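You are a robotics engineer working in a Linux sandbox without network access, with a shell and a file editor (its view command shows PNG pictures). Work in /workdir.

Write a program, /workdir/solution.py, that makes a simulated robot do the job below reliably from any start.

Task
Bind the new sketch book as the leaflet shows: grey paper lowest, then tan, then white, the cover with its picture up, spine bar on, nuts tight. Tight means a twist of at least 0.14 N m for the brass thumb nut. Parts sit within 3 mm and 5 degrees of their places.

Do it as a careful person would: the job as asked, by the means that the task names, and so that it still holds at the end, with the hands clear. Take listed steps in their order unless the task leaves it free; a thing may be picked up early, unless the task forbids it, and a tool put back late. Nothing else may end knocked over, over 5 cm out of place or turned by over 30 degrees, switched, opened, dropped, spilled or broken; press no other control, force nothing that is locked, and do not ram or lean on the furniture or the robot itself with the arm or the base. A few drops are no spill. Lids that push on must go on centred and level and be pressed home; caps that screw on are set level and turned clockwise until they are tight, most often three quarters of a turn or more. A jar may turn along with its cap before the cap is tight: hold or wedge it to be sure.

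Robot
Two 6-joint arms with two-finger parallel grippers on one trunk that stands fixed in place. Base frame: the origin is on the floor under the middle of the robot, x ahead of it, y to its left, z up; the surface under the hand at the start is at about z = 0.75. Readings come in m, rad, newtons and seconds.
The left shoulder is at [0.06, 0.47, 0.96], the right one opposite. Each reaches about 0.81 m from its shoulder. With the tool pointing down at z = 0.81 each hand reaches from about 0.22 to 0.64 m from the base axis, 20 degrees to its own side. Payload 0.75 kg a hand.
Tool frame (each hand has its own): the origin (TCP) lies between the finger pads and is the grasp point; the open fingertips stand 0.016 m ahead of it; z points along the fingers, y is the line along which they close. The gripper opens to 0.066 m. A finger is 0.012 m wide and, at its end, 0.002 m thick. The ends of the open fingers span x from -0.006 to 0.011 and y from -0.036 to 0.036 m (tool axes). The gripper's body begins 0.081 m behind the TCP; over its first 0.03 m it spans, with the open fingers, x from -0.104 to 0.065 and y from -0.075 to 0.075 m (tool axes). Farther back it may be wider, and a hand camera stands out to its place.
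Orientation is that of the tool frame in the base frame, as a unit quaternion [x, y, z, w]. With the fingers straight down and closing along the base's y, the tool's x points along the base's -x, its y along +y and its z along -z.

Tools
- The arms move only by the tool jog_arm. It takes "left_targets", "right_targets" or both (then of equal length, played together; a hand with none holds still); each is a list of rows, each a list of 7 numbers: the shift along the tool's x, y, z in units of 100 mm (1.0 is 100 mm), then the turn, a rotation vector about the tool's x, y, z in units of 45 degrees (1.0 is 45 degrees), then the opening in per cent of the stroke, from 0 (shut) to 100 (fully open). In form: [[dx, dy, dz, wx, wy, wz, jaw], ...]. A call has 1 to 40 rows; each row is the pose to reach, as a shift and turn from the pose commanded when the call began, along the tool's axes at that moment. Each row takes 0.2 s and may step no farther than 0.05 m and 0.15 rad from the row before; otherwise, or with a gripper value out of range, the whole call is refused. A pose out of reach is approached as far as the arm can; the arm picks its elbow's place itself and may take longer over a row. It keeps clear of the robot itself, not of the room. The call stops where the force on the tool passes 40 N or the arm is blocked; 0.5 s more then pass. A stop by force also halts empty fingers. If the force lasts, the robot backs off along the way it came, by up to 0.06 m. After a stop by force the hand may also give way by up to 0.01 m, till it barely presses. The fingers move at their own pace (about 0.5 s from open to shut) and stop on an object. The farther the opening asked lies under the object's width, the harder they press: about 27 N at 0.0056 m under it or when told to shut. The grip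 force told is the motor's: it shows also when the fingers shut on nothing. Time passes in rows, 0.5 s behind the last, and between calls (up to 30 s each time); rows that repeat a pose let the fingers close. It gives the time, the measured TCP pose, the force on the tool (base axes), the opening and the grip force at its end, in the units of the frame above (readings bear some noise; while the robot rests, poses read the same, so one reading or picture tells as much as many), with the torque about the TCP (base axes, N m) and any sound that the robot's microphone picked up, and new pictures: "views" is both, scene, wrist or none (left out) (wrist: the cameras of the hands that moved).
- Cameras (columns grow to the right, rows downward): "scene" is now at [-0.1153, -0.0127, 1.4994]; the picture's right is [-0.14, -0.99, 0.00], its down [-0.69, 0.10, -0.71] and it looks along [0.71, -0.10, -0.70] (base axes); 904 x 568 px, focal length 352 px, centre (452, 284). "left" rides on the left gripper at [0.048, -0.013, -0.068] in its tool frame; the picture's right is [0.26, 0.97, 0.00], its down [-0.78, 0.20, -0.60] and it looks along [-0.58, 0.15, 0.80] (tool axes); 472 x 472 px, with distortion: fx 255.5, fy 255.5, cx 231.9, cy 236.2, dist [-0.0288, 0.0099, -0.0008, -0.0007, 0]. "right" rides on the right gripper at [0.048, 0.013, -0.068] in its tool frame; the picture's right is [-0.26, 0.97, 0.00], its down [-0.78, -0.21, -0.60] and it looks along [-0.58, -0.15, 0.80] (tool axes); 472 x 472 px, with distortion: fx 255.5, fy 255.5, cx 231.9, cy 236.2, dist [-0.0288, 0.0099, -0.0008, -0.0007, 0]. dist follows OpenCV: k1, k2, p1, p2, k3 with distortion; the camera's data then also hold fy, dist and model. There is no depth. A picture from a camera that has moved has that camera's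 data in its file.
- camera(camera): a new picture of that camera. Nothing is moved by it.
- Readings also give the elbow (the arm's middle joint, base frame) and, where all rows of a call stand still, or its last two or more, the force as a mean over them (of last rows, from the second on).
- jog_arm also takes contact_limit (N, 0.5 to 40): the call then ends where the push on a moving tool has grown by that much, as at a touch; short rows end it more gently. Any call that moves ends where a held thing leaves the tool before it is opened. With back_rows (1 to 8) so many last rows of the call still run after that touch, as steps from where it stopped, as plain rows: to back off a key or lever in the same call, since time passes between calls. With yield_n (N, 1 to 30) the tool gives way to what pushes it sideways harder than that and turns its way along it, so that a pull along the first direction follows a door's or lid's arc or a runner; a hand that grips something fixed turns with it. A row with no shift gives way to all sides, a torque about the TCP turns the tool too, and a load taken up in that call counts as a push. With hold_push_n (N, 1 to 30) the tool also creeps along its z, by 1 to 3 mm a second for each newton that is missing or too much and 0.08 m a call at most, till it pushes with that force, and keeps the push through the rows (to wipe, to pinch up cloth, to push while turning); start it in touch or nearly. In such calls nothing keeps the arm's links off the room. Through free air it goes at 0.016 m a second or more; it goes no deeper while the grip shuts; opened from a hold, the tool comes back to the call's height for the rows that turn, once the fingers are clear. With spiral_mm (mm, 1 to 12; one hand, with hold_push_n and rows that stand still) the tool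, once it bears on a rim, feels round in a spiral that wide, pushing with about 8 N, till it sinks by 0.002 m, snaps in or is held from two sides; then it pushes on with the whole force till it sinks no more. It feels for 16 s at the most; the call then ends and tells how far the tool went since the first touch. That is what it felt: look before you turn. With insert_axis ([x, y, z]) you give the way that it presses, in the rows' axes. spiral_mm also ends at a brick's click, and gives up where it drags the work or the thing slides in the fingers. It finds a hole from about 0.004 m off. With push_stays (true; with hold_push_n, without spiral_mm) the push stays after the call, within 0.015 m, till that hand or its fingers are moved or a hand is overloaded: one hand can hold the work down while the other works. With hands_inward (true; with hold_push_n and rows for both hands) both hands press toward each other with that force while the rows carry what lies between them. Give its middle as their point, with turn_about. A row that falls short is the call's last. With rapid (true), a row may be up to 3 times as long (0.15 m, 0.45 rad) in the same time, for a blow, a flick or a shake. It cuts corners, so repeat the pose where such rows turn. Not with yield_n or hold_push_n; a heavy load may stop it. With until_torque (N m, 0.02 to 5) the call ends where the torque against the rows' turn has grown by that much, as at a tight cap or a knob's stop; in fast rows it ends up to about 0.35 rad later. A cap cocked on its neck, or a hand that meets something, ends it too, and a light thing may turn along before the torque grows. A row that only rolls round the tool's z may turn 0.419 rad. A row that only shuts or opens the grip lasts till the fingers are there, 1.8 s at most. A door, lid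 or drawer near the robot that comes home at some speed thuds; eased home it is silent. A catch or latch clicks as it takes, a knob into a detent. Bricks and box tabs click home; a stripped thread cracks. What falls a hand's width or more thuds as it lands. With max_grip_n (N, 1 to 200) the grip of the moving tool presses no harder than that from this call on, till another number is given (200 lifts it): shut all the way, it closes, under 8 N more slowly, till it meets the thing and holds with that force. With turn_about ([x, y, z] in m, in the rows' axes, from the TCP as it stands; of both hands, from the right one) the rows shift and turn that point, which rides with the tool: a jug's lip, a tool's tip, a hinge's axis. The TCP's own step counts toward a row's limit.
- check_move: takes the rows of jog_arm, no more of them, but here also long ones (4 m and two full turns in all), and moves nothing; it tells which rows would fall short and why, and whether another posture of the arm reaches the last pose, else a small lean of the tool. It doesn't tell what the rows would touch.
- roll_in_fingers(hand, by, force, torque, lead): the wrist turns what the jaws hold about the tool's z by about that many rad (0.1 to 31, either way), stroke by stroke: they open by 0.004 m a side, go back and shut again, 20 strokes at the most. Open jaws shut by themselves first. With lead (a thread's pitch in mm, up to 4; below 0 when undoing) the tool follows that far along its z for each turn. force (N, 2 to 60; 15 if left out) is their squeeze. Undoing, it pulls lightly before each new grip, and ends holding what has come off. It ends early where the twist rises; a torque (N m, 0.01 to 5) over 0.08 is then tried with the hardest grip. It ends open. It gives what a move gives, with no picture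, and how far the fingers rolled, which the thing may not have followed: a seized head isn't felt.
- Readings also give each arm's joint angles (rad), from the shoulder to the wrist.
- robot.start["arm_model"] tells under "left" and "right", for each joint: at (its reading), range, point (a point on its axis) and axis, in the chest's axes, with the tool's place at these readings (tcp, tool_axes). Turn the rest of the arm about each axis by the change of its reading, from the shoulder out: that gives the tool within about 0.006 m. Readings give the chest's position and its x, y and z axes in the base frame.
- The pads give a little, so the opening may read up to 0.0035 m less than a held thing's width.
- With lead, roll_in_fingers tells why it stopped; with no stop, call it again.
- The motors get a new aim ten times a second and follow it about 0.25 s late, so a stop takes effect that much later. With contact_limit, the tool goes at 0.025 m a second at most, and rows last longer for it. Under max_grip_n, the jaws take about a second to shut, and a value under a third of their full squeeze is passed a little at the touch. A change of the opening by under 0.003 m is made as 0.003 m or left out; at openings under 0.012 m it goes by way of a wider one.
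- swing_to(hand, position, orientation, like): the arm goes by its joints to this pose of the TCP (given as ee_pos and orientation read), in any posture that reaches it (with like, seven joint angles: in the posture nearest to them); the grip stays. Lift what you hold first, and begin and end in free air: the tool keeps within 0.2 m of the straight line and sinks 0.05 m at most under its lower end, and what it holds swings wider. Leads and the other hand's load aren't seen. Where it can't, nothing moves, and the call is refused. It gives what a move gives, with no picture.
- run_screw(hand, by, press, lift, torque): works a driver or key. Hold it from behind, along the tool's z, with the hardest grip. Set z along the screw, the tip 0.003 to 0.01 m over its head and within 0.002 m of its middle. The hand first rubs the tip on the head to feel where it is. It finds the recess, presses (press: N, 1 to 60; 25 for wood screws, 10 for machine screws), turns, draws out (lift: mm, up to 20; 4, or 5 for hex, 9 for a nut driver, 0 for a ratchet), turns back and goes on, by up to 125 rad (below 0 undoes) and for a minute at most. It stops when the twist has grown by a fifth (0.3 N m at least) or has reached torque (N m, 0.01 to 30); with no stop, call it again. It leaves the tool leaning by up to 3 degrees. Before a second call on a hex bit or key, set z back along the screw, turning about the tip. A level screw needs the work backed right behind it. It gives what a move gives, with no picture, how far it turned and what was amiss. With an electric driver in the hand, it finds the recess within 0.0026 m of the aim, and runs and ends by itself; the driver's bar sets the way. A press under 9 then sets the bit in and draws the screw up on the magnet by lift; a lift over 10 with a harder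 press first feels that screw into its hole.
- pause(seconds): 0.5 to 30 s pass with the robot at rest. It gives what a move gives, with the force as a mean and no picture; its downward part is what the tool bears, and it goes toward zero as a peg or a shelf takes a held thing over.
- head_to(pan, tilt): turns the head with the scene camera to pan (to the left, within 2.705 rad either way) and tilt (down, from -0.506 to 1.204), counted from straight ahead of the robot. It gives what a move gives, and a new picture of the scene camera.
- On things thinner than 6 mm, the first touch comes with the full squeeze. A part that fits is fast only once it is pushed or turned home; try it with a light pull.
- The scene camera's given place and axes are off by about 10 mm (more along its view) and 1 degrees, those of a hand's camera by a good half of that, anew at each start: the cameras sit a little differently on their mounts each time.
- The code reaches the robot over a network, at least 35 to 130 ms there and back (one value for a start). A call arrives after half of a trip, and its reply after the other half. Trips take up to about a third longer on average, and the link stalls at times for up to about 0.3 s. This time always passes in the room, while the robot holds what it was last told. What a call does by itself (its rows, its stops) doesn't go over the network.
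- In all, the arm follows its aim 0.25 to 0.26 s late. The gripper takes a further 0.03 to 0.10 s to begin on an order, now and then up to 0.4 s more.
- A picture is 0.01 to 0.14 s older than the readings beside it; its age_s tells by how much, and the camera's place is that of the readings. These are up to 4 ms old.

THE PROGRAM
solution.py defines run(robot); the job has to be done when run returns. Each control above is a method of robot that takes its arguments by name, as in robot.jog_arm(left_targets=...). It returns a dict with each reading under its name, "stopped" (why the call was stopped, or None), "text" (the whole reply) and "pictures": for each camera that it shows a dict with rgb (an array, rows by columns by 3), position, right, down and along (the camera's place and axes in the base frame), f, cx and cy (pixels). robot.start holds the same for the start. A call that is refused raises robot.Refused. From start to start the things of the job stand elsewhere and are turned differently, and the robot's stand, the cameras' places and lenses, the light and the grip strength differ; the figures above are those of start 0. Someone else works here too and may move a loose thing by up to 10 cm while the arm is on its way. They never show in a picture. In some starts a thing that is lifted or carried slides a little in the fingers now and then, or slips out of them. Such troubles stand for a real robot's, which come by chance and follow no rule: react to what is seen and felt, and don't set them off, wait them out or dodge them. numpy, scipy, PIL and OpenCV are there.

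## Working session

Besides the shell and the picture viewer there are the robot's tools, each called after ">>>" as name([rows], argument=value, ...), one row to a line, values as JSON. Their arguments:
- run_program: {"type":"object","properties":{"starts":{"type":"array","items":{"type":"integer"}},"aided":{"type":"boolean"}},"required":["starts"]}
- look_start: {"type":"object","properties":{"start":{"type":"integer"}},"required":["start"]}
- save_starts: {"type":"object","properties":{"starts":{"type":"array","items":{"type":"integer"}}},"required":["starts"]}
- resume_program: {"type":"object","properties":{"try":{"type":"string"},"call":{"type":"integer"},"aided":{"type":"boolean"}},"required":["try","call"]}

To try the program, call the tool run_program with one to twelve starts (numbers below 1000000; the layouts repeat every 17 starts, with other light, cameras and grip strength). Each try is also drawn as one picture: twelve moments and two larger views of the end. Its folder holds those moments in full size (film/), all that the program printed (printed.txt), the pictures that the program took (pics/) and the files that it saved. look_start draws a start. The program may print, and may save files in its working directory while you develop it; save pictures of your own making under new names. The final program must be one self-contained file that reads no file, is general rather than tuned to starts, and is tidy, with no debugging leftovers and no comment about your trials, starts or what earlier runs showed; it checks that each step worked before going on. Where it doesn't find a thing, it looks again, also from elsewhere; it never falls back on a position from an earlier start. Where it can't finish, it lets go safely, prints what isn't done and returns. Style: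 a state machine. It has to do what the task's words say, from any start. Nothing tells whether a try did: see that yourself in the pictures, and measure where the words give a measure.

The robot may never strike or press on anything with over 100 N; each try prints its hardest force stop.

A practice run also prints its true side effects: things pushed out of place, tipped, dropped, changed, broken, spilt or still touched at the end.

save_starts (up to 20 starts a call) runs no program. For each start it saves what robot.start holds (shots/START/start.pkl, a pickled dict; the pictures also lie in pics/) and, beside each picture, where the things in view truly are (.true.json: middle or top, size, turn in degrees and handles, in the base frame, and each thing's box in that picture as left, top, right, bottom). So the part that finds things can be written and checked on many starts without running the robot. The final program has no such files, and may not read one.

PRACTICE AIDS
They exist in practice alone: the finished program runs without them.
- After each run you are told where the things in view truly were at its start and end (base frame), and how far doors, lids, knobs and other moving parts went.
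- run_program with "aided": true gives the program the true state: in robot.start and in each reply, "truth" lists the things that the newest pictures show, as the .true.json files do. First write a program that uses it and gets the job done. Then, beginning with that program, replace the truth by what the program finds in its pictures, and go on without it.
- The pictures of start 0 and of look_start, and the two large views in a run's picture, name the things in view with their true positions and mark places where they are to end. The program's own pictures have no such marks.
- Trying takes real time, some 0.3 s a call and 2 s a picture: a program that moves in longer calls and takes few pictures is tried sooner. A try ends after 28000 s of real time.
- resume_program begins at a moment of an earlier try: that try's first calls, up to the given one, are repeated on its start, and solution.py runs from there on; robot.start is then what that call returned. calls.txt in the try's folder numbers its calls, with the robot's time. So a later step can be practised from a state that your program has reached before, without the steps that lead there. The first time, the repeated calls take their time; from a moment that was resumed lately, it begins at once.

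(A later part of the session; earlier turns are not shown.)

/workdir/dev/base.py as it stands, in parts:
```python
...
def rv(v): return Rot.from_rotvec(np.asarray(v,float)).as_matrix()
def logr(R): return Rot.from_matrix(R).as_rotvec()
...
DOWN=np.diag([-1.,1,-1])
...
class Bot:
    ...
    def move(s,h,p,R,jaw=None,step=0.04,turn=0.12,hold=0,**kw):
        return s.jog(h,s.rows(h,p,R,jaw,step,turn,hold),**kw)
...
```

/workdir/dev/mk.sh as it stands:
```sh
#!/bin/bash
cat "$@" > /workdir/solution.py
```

View /workdir/v/a.png

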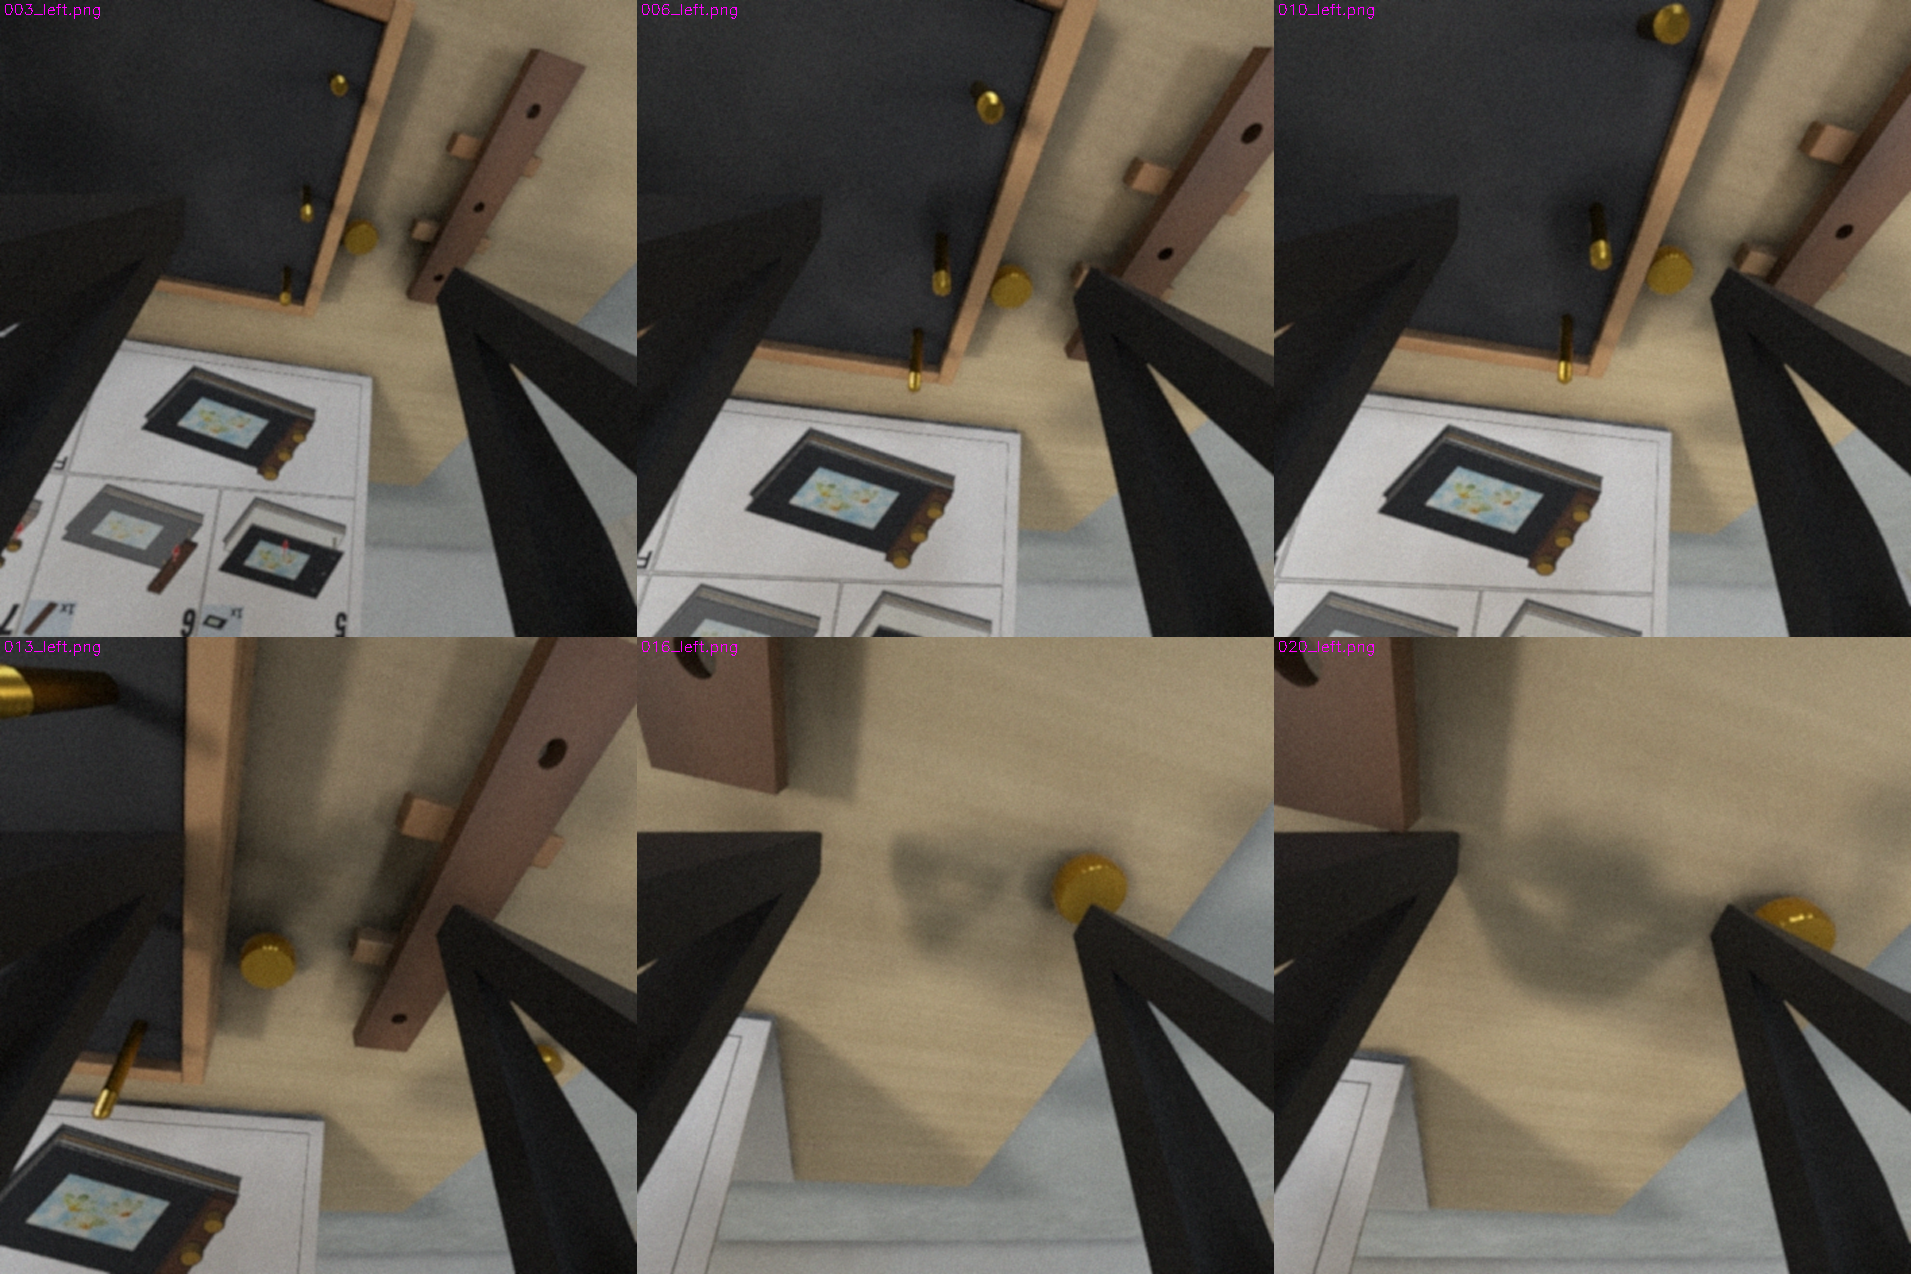

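View /workdir/v/b.png

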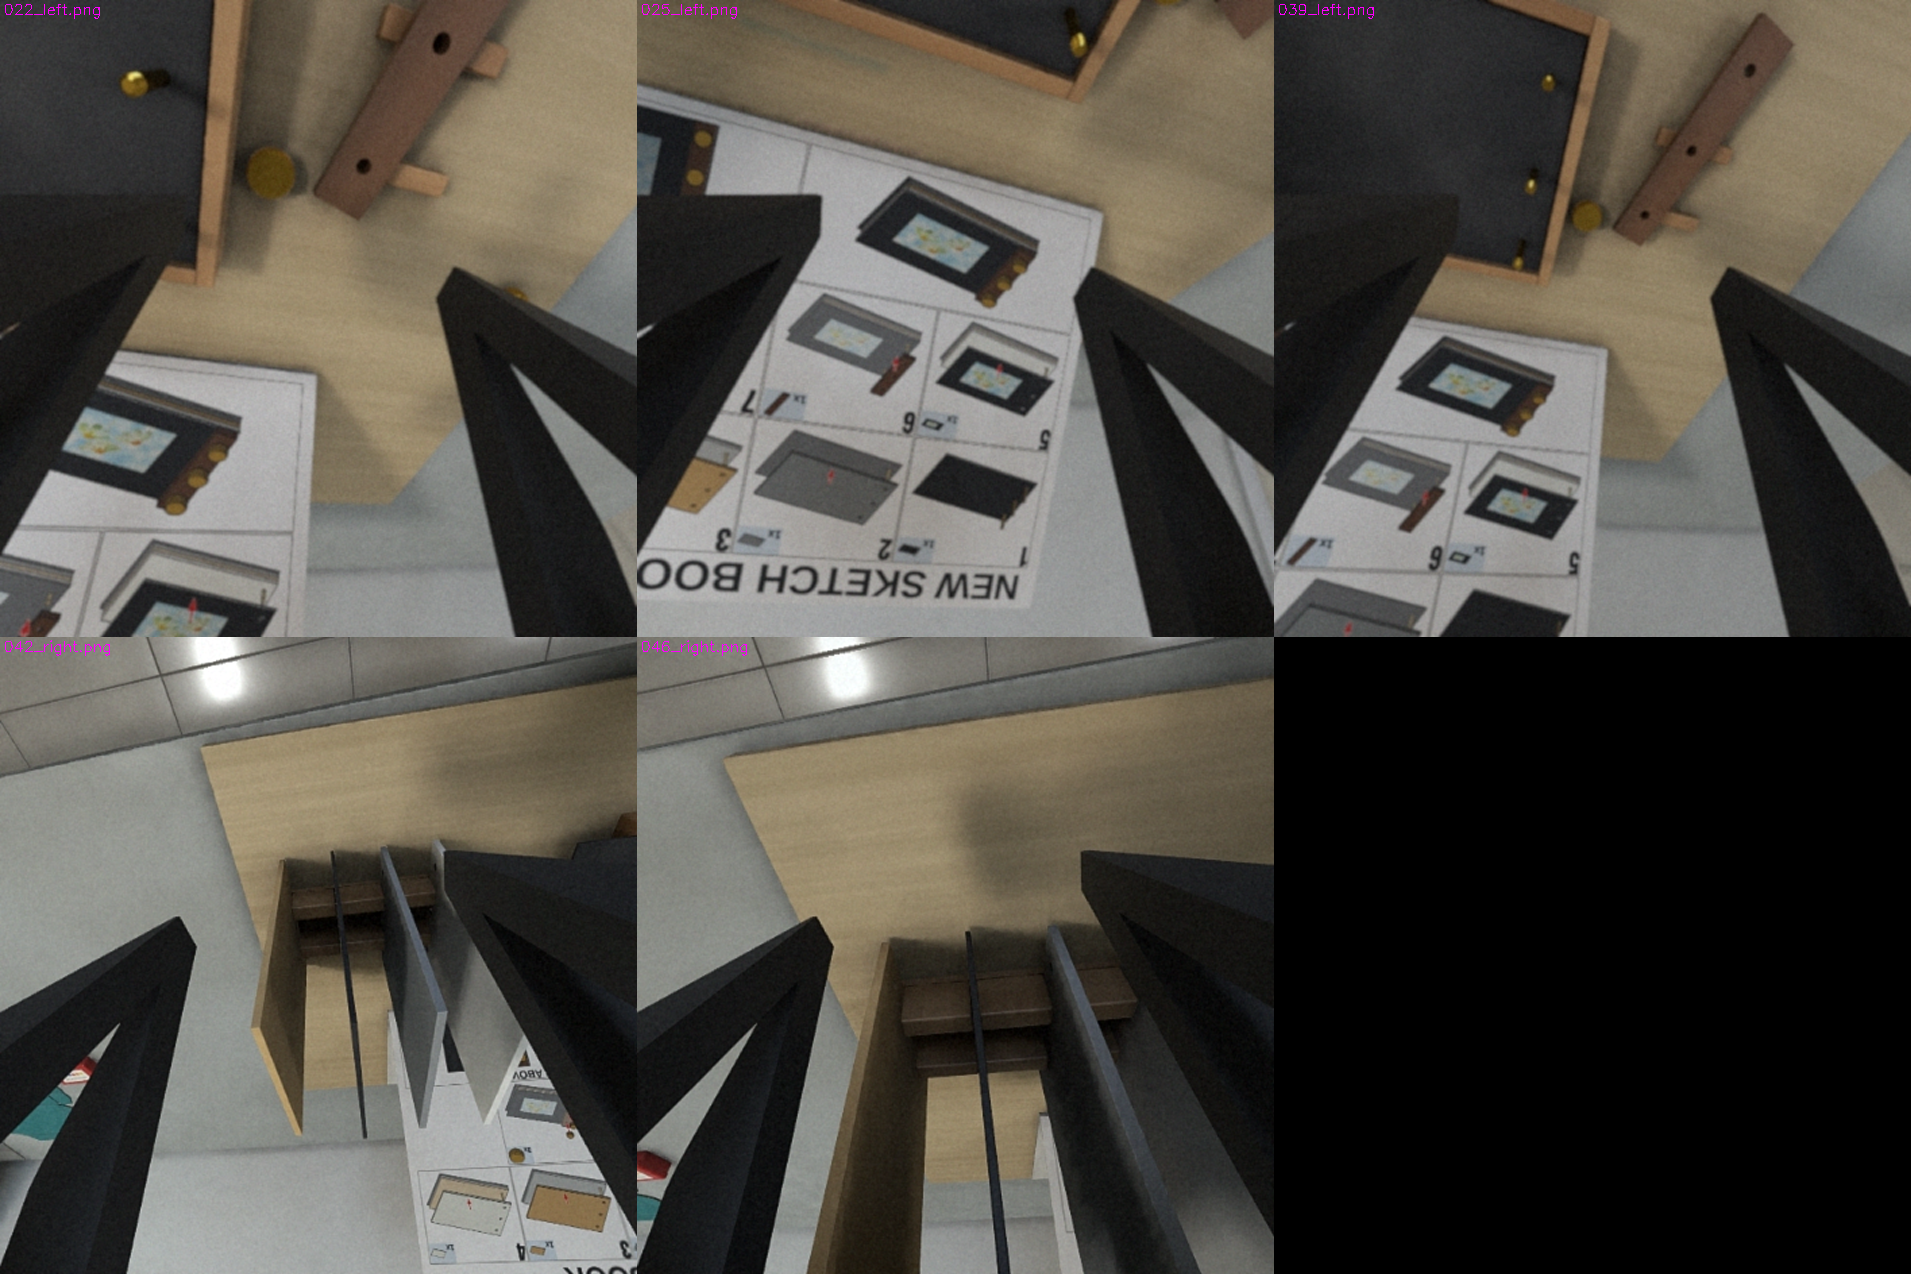

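```bash
cd /workdir && cat > /tmp/a.py <<'E'
import sys; sys.path.insert(0,'dev')
from base import *
import glob
def zero(m):
    at=np.array(m['at']);P=np.array(m['point']);A=np.array(m['axis']);t=np.array(m['tcp']);T=np.array(m['tool_axes'])
    idx=[0,1,3,4,5,6]
    P=P[idx].copy();A=A[idx].copy();at=at[idx]
    A/=np.linalg.norm(A,axis=1)[:,None]
    T=T.T.copy()
    for i in range(6):
        R=rv(-at[i]*A[i])
        for j in range(i+1,6):
            P[j]=P[i]+R@(P[j]-P[i]);A[j]=R@A[j]
        t=P[i]+R@(t-P[i]);T=R@T
    return P,A,t,T
for s in (0,1,2,3):
    st=pickle.load(open(f'shots/{s}/start.pkl','rb'))
    for h in('left','right'):
        P,A,t,T=zero(st['arm_model'][h])
        print(s,h,np.c_[P,A],t,T.ravel(),sep='\n')
for s in range(17):
    st=pickle.load(open(f'shots/{s}/start.pkl','rb'))
    for h in('left','right'):
        P=st['pictures'][h]
        R=Rot.from_quat(st[h+'_orientation']).as_matrix();p=np.array(st[h+'_ee_pos'])
        print(s,h,R.T@(P['position']-p),R.T@P['right'],R.T@P['along'],P['f'],P['fy'],P['cx'],P['cy'],P['dist'],st['pictures']['scene']['f'])
E
python3 /tmp/a.py
```

```text
0
left
[[ 0.06    0.47   -0.048   0.      0.     -1.    ]
 [ 0.06    0.47   -0.      0.      1.      0.    ]
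 [ 0.1195  0.47    0.3     0.      1.      0.    ]
 [ 0.1195  0.47    0.5     0.0001  0.     -1.    ]
 [ 0.1195  0.4699  0.6     0.      1.      0.    ]
 [ 0.1194  0.47    0.7048  0.0001  0.     -1.    ]]
[0.1193 0.47   0.7997]
[ 1.      0.0008 -0.0009 -0.0008  1.     -0.0001  0.001   0.0001  1.    ]
0
right
[[ 0.06   -0.47   -0.0481  0.      0.      1.    ]
 [ 0.06   -0.47    0.     -0.0001  1.      0.    ]
 [ 0.1195 -0.47    0.3    -0.0001  1.      0.    ]
 [ 0.1196 -0.47    0.5    -0.     -0.      1.    ]
 [ 0.1196 -0.47    0.6001  0.      1.     -0.    ]
 [ 0.1195 -0.47    0.7048 -0.      0.0001  1.    ]]
[ 0.1195 -0.47    0.7998]
[ 1.     -0.0008 -0.0008  0.0008  1.      0.0001  0.0008 -0.0001  1.    ]
1
left
[[ 0.06    0.47   -0.0481  0.      0.     -1.    ]
 [ 0.06    0.47    0.     -0.0001  1.      0.    ]
 [ 0.1196  0.47    0.3    -0.0001  1.     -0.    ]
 [ 0.1196  0.47    0.5     0.      0.0001 -1.    ]
 [ 0.1196  0.4699  0.6    -0.0002  1.      0.0001]
 [ 0.1196  0.47    0.7048 -0.0001  0.0002 -1.    ]]
[0.1195 0.47   0.7999]
[ 1.      0.0006 -0.0007 -0.0006  1.     -0.0002  0.0007  0.0002  1.    ]
1
right
[[ 0.06   -0.47   -0.048   0.      0.      1.    ]
 [ 0.06   -0.47    0.     -0.      1.      0.    ]
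 [ 0.1195 -0.47    0.3    -0.      1.     -0.    ]
 [ 0.1196 -0.47    0.5     0.0001  0.      1.    ]
 [ 0.1196 -0.47    0.6    -0.0001  1.     -0.    ]
 [ 0.1196 -0.47    0.7048  0.0002 -0.      1.    ]]
[ 0.1195 -0.47    0.7998]
[ 1.     -0.0009 -0.0006  0.001   1.     -0.      0.0007 -0.      1.    ]
2
left
[[ 0.06    0.47   -0.0481  0.      0.     -1.    ]
 [ 0.06    0.47    0.      0.0001  1.      0.    ]
 [ 0.1196  0.47    0.3     0.0001  1.     -0.    ]
 [ 0.1196  0.4701  0.5    -0.     -0.0001 -1.    ]
 [ 0.1196  0.47    0.6     0.0001  1.     -0.    ]
 [ 0.1196  0.4701  0.7047 -0.0001 -0.     -1.    ]]
[0.1196 0.47   0.7998]
[ 1.      0.001  -0.0007 -0.001   1.0001  0.      0.0006 -0.      1.    ]
2
right
[[ 0.06   -0.47   -0.0481  0.      0.      1.    ]
 [ 0.06   -0.47    0.     -0.      1.      0.    ]
 [ 0.1195 -0.47    0.3    -0.      1.      0.    ]
 [ 0.1195 -0.47    0.5     0.0001  0.      1.    ]
 [ 0.1196 -0.47    0.6    -0.      1.     -0.    ]
 [ 0.1196 -0.47    0.7047  0.0001  0.      1.    ]]
[ 0.1196 -0.47    0.7998]
[ 1.     -0.0009 -0.0007  0.0009  1.      0.      0.0007  0.      1.    ]
3
left
[[ 0.06    0.47   -0.048   0.      0.     -1.    ]
 [ 0.06    0.47   -0.     -0.0001  1.      0.    ]
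 [ 0.1195  0.47    0.3    -0.0001  1.      0.    ]
 [ 0.1196  0.47    0.5    -0.      0.0001 -1.    ]
 [ 0.1195  0.47    0.6    -0.0001  1.      0.    ]
 [ 0.1195  0.4699  0.7048  0.     -0.     -1.    ]]
[0.1194 0.47   0.7998]
[ 1.      0.0008 -0.0008 -0.0008  1.      0.      0.0008  0.      1.    ]
3
right
[[ 0.06   -0.47   -0.0481  0.      0.      1.    ]
 [ 0.06   -0.47    0.      0.      1.      0.    ]
 [ 0.1195 -0.47    0.3     0.      1.     -0.    ]
 [ 0.1195 -0.47    0.5     0.      0.0001  1.    ]
 [ 0.1196 -0.47    0.6     0.      1.     -0.    ]
 [ 0.1196 -0.4699  0.7047  0.0001  0.      1.    ]]
[ 0.1195 -0.47    0.7997]
[ 1.     -0.0008 -0.0007  0.0008  1.      0.      0.0007 -0.      1.    ]
0 left [ 0.0471 -0.0128 -0.068 ] [ 0.257   0.9665 -0.002 ] [-0.5761  0.1548  0.8026] 255.5 255.5 231.9 236.2 [-0.0288  0.0099 -0.0008 -0.0007  0.    ] 352.3
0 right [ 0.0472  0.0127 -0.0683] [-0.2541  0.9672 -0.0004] [-0.5766 -0.1512  0.8029] 255.5 255.5 231.9 236.2 [-0.0288  0.0099 -0.0008 -0.0007  0.    ] 352.3
1 left [ 0.0474 -0.0123 -0.0678] [0.2566 0.9666 0.0004] [-0.5766  0.1527  0.8026] 255.5 255.5 231.9 236.2 [-0.0288  0.0099 -0.0008 -0.0007  0.    ] 349.1
1 right [ 0.0477  0.0131 -0.0684] [-0.2566  0.9665  0.0012] [-0.5769 -0.1542  0.8021] 255.5 255.5 231.9 236.2 [-0.0288  0.0099 -0.0008 -0.0007  0.    ] 349.1
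2 left [ 0.0475 -0.0128 -0.0676] [0.2579 0.9661 0.0002] [-0.577   0.1538  0.8021] 255.5 255.5 231.9 236.2 [-0.0288  0.0099 -0.0008 -0.0007  0.    ] 339.6
2 right [ 0.0472  0.0127 -0.0685] [-0.2556  0.9668 -0.0009] [-0.5767 -0.1517  0.8028] 255.5 255.5 231.9 236.2 [-0.0288  0.0099 -0.0008 -0.0007  0.    ] 339.6
3 left [ 0.0473 -0.0131 -0.068 ] [0.2564 0.9666 0.    ] [-0.5764  0.1529  0.8028] 255.5 255.5 231.9 236.2 [-0.0288  0.0099 -0.0008 -0.0007  0.    ] 384.5
3 right [ 0.0499  0.0129 -0.0663] [-0.2561  0.9667  0.0012] [-0.5759 -0.1537  0.803 ] 255.5 255.5 231.9 236.2 [-0.0288  0.0099 -0.0008 -0.0007  0.    ] 384.5
4 left [ 0.0481 -0.0126 -0.0678] [0.2567 0.9665 0.0006] [-0.5765  0.1528  0.8027] 255.5 255.5 231.9 236.2 [-0.0288  0.0099 -0.0008 -0.0007  0.    ] 426.1
4 right [ 0.048   0.0124 -0.0685] [-0.255   0.9669  0.0023] [-0.5758 -0.1539  0.803 ] 255.5 255.5 231.9 236.2 [-0.0288  0.0099 -0.0008 -0.0007  0.    ] 426.1
5 left [ 0.0477 -0.0123 -0.0678] [ 0.2567  0.9665 -0.0004] [-0.5754  0.1531  0.8035] 255.5 255.5 231.9 236.2 [-0.0288  0.0099 -0.0008 -0.0007  0.    ] 368.2
5 right [ 0.0478  0.0126 -0.0685] [-0.2557  0.9668  0.0016] [-0.577  -0.1539  0.8021] 255.5 255.5 231.9 236.2 [-0.0288  0.0099 -0.0008 -0.0007  0.    ] 368.2
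6 left [ 0.0476 -0.0124 -0.068 ] [ 0.2557  0.9667 -0.0015] [-0.5751  0.1534  0.8035] 255.5 255.5 231.9 236.2 [-0.0288  0.0099 -0.0008 -0.0007  0.    ] 461.1
6 right [ 0.048   0.0125 -0.0682] [-0.2567  0.9665  0.0017] [-0.575  -0.154   0.8035] 255.5 255.5 231.9 236.2 [-0.0288  0.0099 -0.0008 -0.0007  0.    ] 461.1
7 left [ 0.0476 -0.0126 -0.068 ] [0.2553 0.9668 0.0006] [-0.5752  0.1514  0.8039] 255.5 255.5 231.9 236.2 [-0.0288  0.0099 -0.0008 -0.0007  0.    ] 407.6
7 right [ 0.0477  0.0122 -0.0685] [-0.2552  0.9668  0.0011] [-0.575  -0.1527  0.8038] 255.5 255.5 231.9 236.2 [-0.0288  0.0099 -0.0008 -0.0007  0.    ] 407.6
8 left [ 0.0473 -0.0126 -0.068 ] [0.2564 0.9665 0.0009] [-0.5757  0.152   0.8034] 255.5 255.5 231.9 236.2 [-0.0288  0.0099 -0.0008 -0.0007  0.    ] 454.4
8 right [ 0.0473  0.0129 -0.0683] [-0.2564  0.9666 -0.0004] [-0.5747 -0.1521  0.8041] 255.5 255.5 231.9 236.2 [-0.0288  0.0099 -0.0008 -0.0007  0.    ] 454.4
9 left [ 0.0478 -0.0127 -0.0678] [ 0.255   0.9671 -0.0016] [-0.5772  0.1536  0.802 ] 255.5 255.5 231.9 236.2 [-0.0288  0.0099 -0.0008 -0.0007  0.    ] 351.6
9 right [ 0.0495  0.0129 -0.0677] [-0.2553  0.9669  0.0009] [-0.5774 -0.1532  0.8018] 255.5 255.5 231.9 236.2 [-0.0288  0.0099 -0.0008 -0.0007  0.    ] 351.6
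10 left [ 0.0477 -0.0126 -0.0677] [ 0.2584  0.9661 -0.0017] [-0.5752  0.1552  0.8032] 255.5 255.5 231.9 236.2 [-0.0288  0.0099 -0.0008 -0.0007  0.    ] 430.6
10 right [ 0.0478  0.012  -0.0684] [-0.2548  0.967  -0.0007] [-0.5765 -0.1513  0.803 ] 255.5 255.5 231.9 236.2 [-0.0288  0.0099 -0.0008 -0.0007  0.    ] 430.6
11 left [ 0.0478 -0.0124 -0.0677] [ 0.2567  0.9664 -0.    ] [-0.5747  0.1528  0.8039] 255.5 255.5 231.9 236.2 [-0.0288  0.0099 -0.0008 -0.0007  0.    ] 444.6
11 right [ 0.0479  0.0126 -0.0682] [-0.2554  0.9668  0.0007] [-0.5759 -0.1527  0.8031] 255.5 255.5 231.9 236.2 [-0.0288  0.0099 -0.0008 -0.0007  0.    ] 444.6
12 left [ 0.0471 -0.0123 -0.068 ] [ 0.2575  0.9662 -0.0009] [-0.5765  0.1543  0.8023] 255.5 255.5 231.9 236.2 [-0.0288  0.0099 -0.0008 -0.0007  0.    ] 366.0
12 right [ 0.0476  0.0127 -0.0683] [-0.2541  0.9672 -0.0012] [-0.577  -0.1506  0.8027] 255.5 255.5 231.9 236.2 [-0.0288  0.0099 -0.0008 -0.0007  0.    ] 366.0
13 left [ 0.0476 -0.0127 -0.0677] [ 0.2565  0.9665 -0.0015] [-0.5764  0.1542  0.8025] 255.5 255.5 231.9 236.2 [-0.0288  0.0099 -0.0008 -0.0007  0.    ] 340.9
13 right [ 0.0475  0.0123 -0.0684] [-0.2577  0.9662 -0.0021] [-0.5765 -0.152   0.8028] 255.5 255.5 231.9 236.2 [-0.0288  0.0099 -0.0008 -0.0007  0.    ] 340.9
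14 left [ 0.0472 -0.0125 -0.0677] [ 0.258   0.9661 -0.0008] [-0.5783  0.155   0.801 ] 255.5 255.5 231.9 236.2 [-0.0288  0.0099 -0.0008 -0.0007  0.    ] 450.7
14 right [ 0.0473  0.0128 -0.0682] [-0.2557  0.9668 -0.0023] [-0.5785 -0.1513  0.8015] 255.5 255.5 231.9 236.2 [-0.0288  0.0099 -0.0008 -0.0007  0.    ] 450.7
15 left [ 0.0474 -0.0129 -0.0679] [ 0.2574  0.9663 -0.0007] [-0.5773  0.1544  0.8017] 255.5 255.5 231.9 236.2 [-0.0288  0.0099 -0.0008 -0.0007  0.    ] 468.3
15 right [ 0.0474  0.0126 -0.0683] [-0.256   0.9667  0.0002] [-0.5771 -0.1529  0.8023] 255.5 255.5 231.9 236.2 [-0.0288  0.0099 -0.0008 -0.0007  0.    ] 468.3
16 left [ 0.0476 -0.0131 -0.0683] [0.2554 0.9668 0.0007] [-0.5763  0.1517  0.803 ] 255.5 255.5 231.9 236.2 [-0.0288  0.0099 -0.0008 -0.0007  0.    ] 418.7
16 right [ 0.047   0.0124 -0.068 ] [-0.2554  0.9669  0.0016] [-0.5763 -0.1536  0.8026] 255.5 255.5 231.9 236.2 [-0.0288  0.0099 -0.0008 -0.0007  0.    ] 418.7
```

```bash
cd /workdir && cat > dev/kin.py <<'E'

SH={'left':np.array([0.06,0.47,0.96]),'right':np.array([0.06,-0.47,0.96])}
SG={'left':np.array([-1,1,1,-1,1,-1.]),'right':np.ones(6)}
UP=np.array([0.05955,0,0.3]); FORE=0.3; HAND=0.1998
def rz(a):
    c,s=math.cos(a),math.sin(a); return np.array([[c,-s,0],[s,c,0],[0,0,1.]])
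def ry(a):
    c,s=math.cos(a),math.sin(a); return np.array([[c,0,s],[0,1.,0],[-s,0,c]])
def fk(h,q,full=False):
    R1=rz(q[0]); R2=R1@ry(q[1]); e=SH[h]+R2@UP
    R3=R2@ry(q[2]); w=e+R3[:,2]*FORE
    R4=R3@rz(q[3]); R5=R4@ry(q[4]); R6=R5@rz(q[5])
    p=w+R6[:,2]*HAND
    if full:
        ax=[R1[:,2],R1[:,1],R1[:,1],R3[:,2],R4[:,1],R6[:,2]]; pt=[SH[h],SH[h],e,w,w,w]
        J=np.array([np.r_[np.cross(a,p-o),a] for a,o in zip(ax,pt)]).T
        return p,R6,J
    return p,R6
def ik(h,p,R,near=None):
    w=p-R[:,2]*HAND-SH[h]
    q1=math.atan2(w[1],w[0]); r=math.hypot(w[0],w[1]); L=np.linalg.norm(UP); a0=math.atan2(UP[0],UP[2])
    c=(r*r+w[2]**2-L*L-FORE**2)/(2*L*FORE)
    if c>1: return None
    bend=math.acos(c)
    q2=math.atan2(r,w[2])-math.atan2(FORE*math.sin(bend),L+FORE*math.cos(bend))-a0
    q3=bend+a0
    M=(rz(q1)@ry(q2+q3)).T@R
    sols=[]
    for sg in(1,-1):
        q5=sg*math.acos(np.clip(M[2,2],-1,1))
        q4=math.atan2(sg*M[1,2],sg*M[0,2]); q6=math.atan2(sg*M[2,1],-sg*M[2,0])
        sols.append(np.array([q1,q2,q3,q4,q5,q6]))
    if near is None: return min(sols,key=lambda s:abs(s[3]))
    return min(sols,key=lambda s:np.abs(s-near).sum())
def readq(r,h): return np.array(r[h+'_joint angles'])[[0,1,3,4,5,6]]*SG[h]
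def qrows(h,qc,qs,jaw):
    p0,R0=fk(h,qc); out=[]
    for q in qs:
        p,R=fk(h,q); out.append([float(x) for x in list(R0.T@(p-p0)*10)+list(logr(R0.T@R)/(math.pi/4))+[jaw]])
    return out
E
cat > dev/e2.py <<'E'

def run(robot):
    b=Bot(robot); log=[]
    qc={}
    T={'left':(np.array([0.45,0.2,0.90]),DOWN),'right':(np.array([0.36,-0.55,0.92]),DOWN)}
    def rec(r,tag):
        for h in qc:
            log.append(dict(tag=tag,h=h,t=r['time_s'],qc=qc[h].copy(),q=readq(r,h),p=r[h+'_ee_pos'],o=r[h+'_orientation'],F=r[h+'_wrist_force'],M=r[h+'_torque'],stop=r['stopped']))
    b.move('right',np.array([0.36,-0.55,1.05]),DOWN)
    for h,(p,R) in T.items():
        r=robot.swing_to(hand=h,position=list(map(float,p)),orientation=list(map(float,Rot.from_matrix(R).as_quat())))
        print(r['text'])
        qc[h]=ik(h,p,R)
    rec(r,'swing')
    def step(d,tag,n=1,hold=0):
        kw={}
        for h in qc:
            kw[h+'_targets']=qrows(h,qc[h],[qc[h]+d*k/n for k in list(range(1,n+1))+[n]*hold],100); qc[h]=qc[h]+d
        rec(robot.jog_arm(**kw),tag)
    v=np.array([1,-1,1,1,1,1.])
    for s,n in((1,12),(-1,24),(1,24),(-1,12)):
        for i in range(n): step(v*0.005*s,'stair')
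    rec(robot.pause(seconds=3),'pause')
    for n in (1,2,4,10):
        for s in(1,-1):
            step(v*0.06*s,'big%d'%n,n)
            rec(robot.pause(seconds=0.5),'pause')
            rec(robot.pause(seconds=3),'pause')
    pickle.dump(log,open('log.pkl','wb'))
E
dev/mk.sh dev/base.py dev/kin.py dev/e2.py
```

```text
(no output)
```

>>> run_program(starts=[0,3])

```text
start 0: the program ran to its end; ended at 113 s after 100 calls; force stops 0; side effects: none; picture: runs/004_start0/film.png
truly, at the start (base frame, m): back cover with posts middle [0.475, -0.045, 0.804], turned -90.0 degrees; grey paper block middle [0.465, -0.295, 0.86], turned 161.0 degrees; tan paper block middle [0.465, -0.385, 0.86], turned 139.0 degrees; white paper block middle [0.465, -0.25, 0.86], turned 147.0 degrees; front cover with daisies middle [0.465, -0.338, 0.863], turned 90.0 degrees; spine bar middle [0.465, 0.13, 0.776], turned -90.0 degrees; brass thumb nut middle [0.543, 0.226, 0.769], turned 48.0 degrees; brass thumb nut middle [0.502, 0.076, 0.769], turned -131.0 degrees; brass thumb nut middle [0.317, 0.269, 0.769], turned 124.0 degrees; binding drawing board middle [0.565, -0.08, 0.773], turned -90.0 degrees; leaflet middle [0.722, -0.08, 0.895], turned -90.0 degrees
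truly, at the end (base frame, m): back cover with posts middle [0.475, -0.045, 0.804], turned -90.0 degrees; grey paper block middle [0.465, -0.295, 0.86], turned 161.0 degrees; tan paper block middle [0.465, -0.385, 0.86], turned 139.0 degrees; white paper block middle [0.465, -0.25, 0.86], turned 147.0 degrees; front cover with daisies middle [0.465, -0.338, 0.863], turned 90.0 degrees; spine bar middle [0.465, 0.13, 0.776], turned -90.0 degrees; brass thumb nut middle [0.543, 0.226, 0.769], turned 48.0 degrees; brass thumb nut middle [0.502, 0.076, 0.769], turned -131.0 degrees; brass thumb nut middle [0.317, 0.269, 0.769], turned 124.0 degrees; binding drawing board middle [0.565, -0.08, 0.773], turned -90.0 degrees; daisy card set middle [0.59, -0.757, 0.759], turned -93.0 degrees; leaflet middle [0.722, -0.08, 0.895], turned -90.0 degrees; red paint tin middle [0.69, -0.757, 0.76], turned -87.0 degrees
time_s: 3.0
left_ee_pos: [0.4489, 0.1986, 0.8992]
left_orientation: [0.0, 1.0, 0.001, -0.003]
left_wrist_force: [2.6, -1.2, 3.5]
left_torque: [0.06, 0.15, 0.05]
left_grip_width: 0.0659
left_finger_force: 0.1
left_joint angles: [0.609, 0.483, 0.0, 1.422, 0.002, 1.241, 0.607]
left_elbow: [0.2181, 0.3599, 1.1979]
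right_ee_pos: [0.362, -0.5496, 1.0457]
right_orientation: [-0.001, 1.0, 0.005, -0.004]
right_wrist_force: [7.1, -1.8, 1.2]
right_torque: [-0.06, -0.07, 0.0]
right_grip_width: 0.0659
right_finger_force: 0.1
right_joint angles: [-0.262, -0.147, 0.0, 1.785, 0.007, 1.515, -0.265]
right_elbow: [0.075, -0.4739, 1.265]
chest position: [0.0001, 0.0001, 0.9599]
chest axes: [[1.0, 0.0, 0.0], [0.0, 1.0, 0.0], [0.0, 0.0, 1.0]]
head pan, tilt: [-0.138, 0.775]
time_s: 4.3
left_ee_pos: [0.4487, 0.1996, 0.8976]
left_orientation: [0.001, 1.0, 0.002, -0.003]
left_wrist_force: [1.7, -2.4, 4.0]
left_torque: [0.11, 0.18, 0.01]
left_grip_width: 0.0659
left_finger_force: 0.1
left_joint angles: [0.607, 0.483, 0.0, 1.428, 0.002, 1.237, 0.604]
left_elbow: [0.2181, 0.3599, 1.1979]
right_ee_pos: [0.3602, -0.5499, 0.9217]
right_orientation: [-0.002, 1.0, 0.0, 0.001]
right_wrist_force: [0.7, -0.4, 2.8]
right_torque: [0.13, 0.18, -0.01]
right_grip_width: 0.0659
right_finger_force: 0.1
right_joint angles: [-0.262, -0.047, 0.0, 2.108, 0.0, 1.079, -0.265]
right_elbow: [0.1038, -0.4819, 1.2622]
chest position: [0.0001, 0.0001, 0.9599]
chest axes: [[1.0, 0.0, 0.0], [0.0, 1.0, 0.0], [0.0, 0.0, 1.0]]
head pan, tilt: [-0.138, 0.775]

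start 3: the program ran to its end; ended at 121 s after 100 calls; force stops 0; side effects: none; picture: runs/004_start3/film.png
truly, at the start (base frame, m): back cover with posts middle [0.475, 0.055, 0.804], turned -90.0 degrees; grey paper block middle [0.465, -0.195, 0.86], turned 164.0 degrees; tan paper block middle [0.465, -0.285, 0.86], turned 144.0 degrees; white paper block middle [0.465, -0.15, 0.86], turned 151.0 degrees; front cover with daisies middle [0.465, -0.238, 0.863], turned 90.0 degrees; spine bar middle [0.465, 0.23, 0.776], turned -90.0 degrees; brass thumb nut middle [0.35, 0.334, 0.769], turned -21.0 degrees; brass thumb nut middle [0.342, 0.218, 0.769], turned -161.0 degrees; brass thumb nut middle [0.311, 0.311, 0.769], turned -99.0 degrees; binding drawing board middle [0.565, 0.02, 0.773], turned -90.0 degrees; leaflet middle [0.722, 0.02, 0.895], turned -90.0 degrees
truly, at the end (base frame, m): back cover with posts middle [0.475, 0.055, 0.804], turned -90.0 degrees; grey paper block middle [0.465, -0.195, 0.86], turned 164.0 degrees; tan paper block middle [0.465, -0.285, 0.86], turned 144.0 degrees; white paper block middle [0.465, -0.15, 0.86], turned 151.0 degrees; front cover with daisies middle [0.465, -0.238, 0.863], turned 90.0 degrees; spine bar middle [0.465, 0.23, 0.776], turned -90.0 degrees; brass thumb nut middle [0.35, 0.334, 0.769], turned -21.0 degrees; brass thumb nut middle [0.342, 0.218, 0.769], turned -161.0 degrees; brass thumb nut middle [0.311, 0.311, 0.769], turned -99.0 degrees; binding drawing board middle [0.565, 0.02, 0.773], turned -90.0 degrees; daisy card set middle [0.59, -0.657, 0.759], turned -93.0 degrees; leaflet middle [0.722, 0.02, 0.895], turned -90.0 degrees; red paint tin middle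 [0.69, -0.657, 0.76], turned -87.0 degrees
time_s: 4.2
left_ee_pos: [0.4481, 0.1997, 0.8993]
left_orientation: [-0.001, 1.0, 0.001, -0.003]
left_wrist_force: [0.7, -0.7, 2.0]
left_torque: [0.1, 0.13, -0.02]
left_grip_width: 0.0659
left_finger_force: 0.0
left_joint angles: [0.607, 0.478, 0.0, 1.431, 0.002, 1.237, 0.609]
left_elbow: [0.2169, 0.3609, 1.199]
right_ee_pos: [0.3582, -0.5487, 1.0493]
right_orientation: [0.002, 1.0, 0.009, 0.0]
right_wrist_force: [-4.5, 1.4, -4.2]
right_torque: [-0.14, -0.17, 0.01]
right_grip_width: 0.0659
right_finger_force: 0.0
right_joint angles: [-0.269, -0.164, 0.0, 1.791, 0.017, 1.522, -0.267]
right_elbow: [0.0691, -0.4727, 1.266]
chest position: [-0.0001, 0.0, 0.9599]
chest axes: [[1.0, 0.0, 0.0], [0.0, 1.0, 0.0], [0.0, 0.0, 1.0]]
head pan, tilt: [0.194, 0.874]
time_s: 5.5
left_ee_pos: [0.4487, 0.1997, 0.8981]
left_orientation: [-0.002, 1.0, 0.001, -0.003]
left_wrist_force: [0.9, -0.1, 3.7]
left_torque: [0.09, 0.19, 0.01]
left_grip_width: 0.0659
left_finger_force: 0.1
left_joint angles: [0.607, 0.482, 0.0, 1.431, 0.002, 1.236, 0.607]
left_elbow: [0.217, 0.3613, 1.198]
right_ee_pos: [0.3604, -0.5499, 0.9212]
right_orientation: [0.002, 1.0, 0.003, 0.0]
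right_wrist_force: [1.1, -0.8, 3.6]
right_torque: [0.11, 0.19, -0.03]
right_grip_width: 0.0659
right_finger_force: 0.0
right_joint angles: [-0.265, -0.042, 0.0, 2.103, 0.007, 1.084, -0.265]
right_elbow: [0.1049, -0.4819, 1.2621]
chest position: [-0.0001, 0.0, 0.9599]
chest axes: [[1.0, 0.0, 0.0], [0.0, 1.0, 0.0], [0.0, 0.0, 1.0]]
head pan, tilt: [0.194, 0.874]
```

```bash
cd /workdir; ls runs
```

```text
002_start14
003_start0
004_start0
004_start3
```

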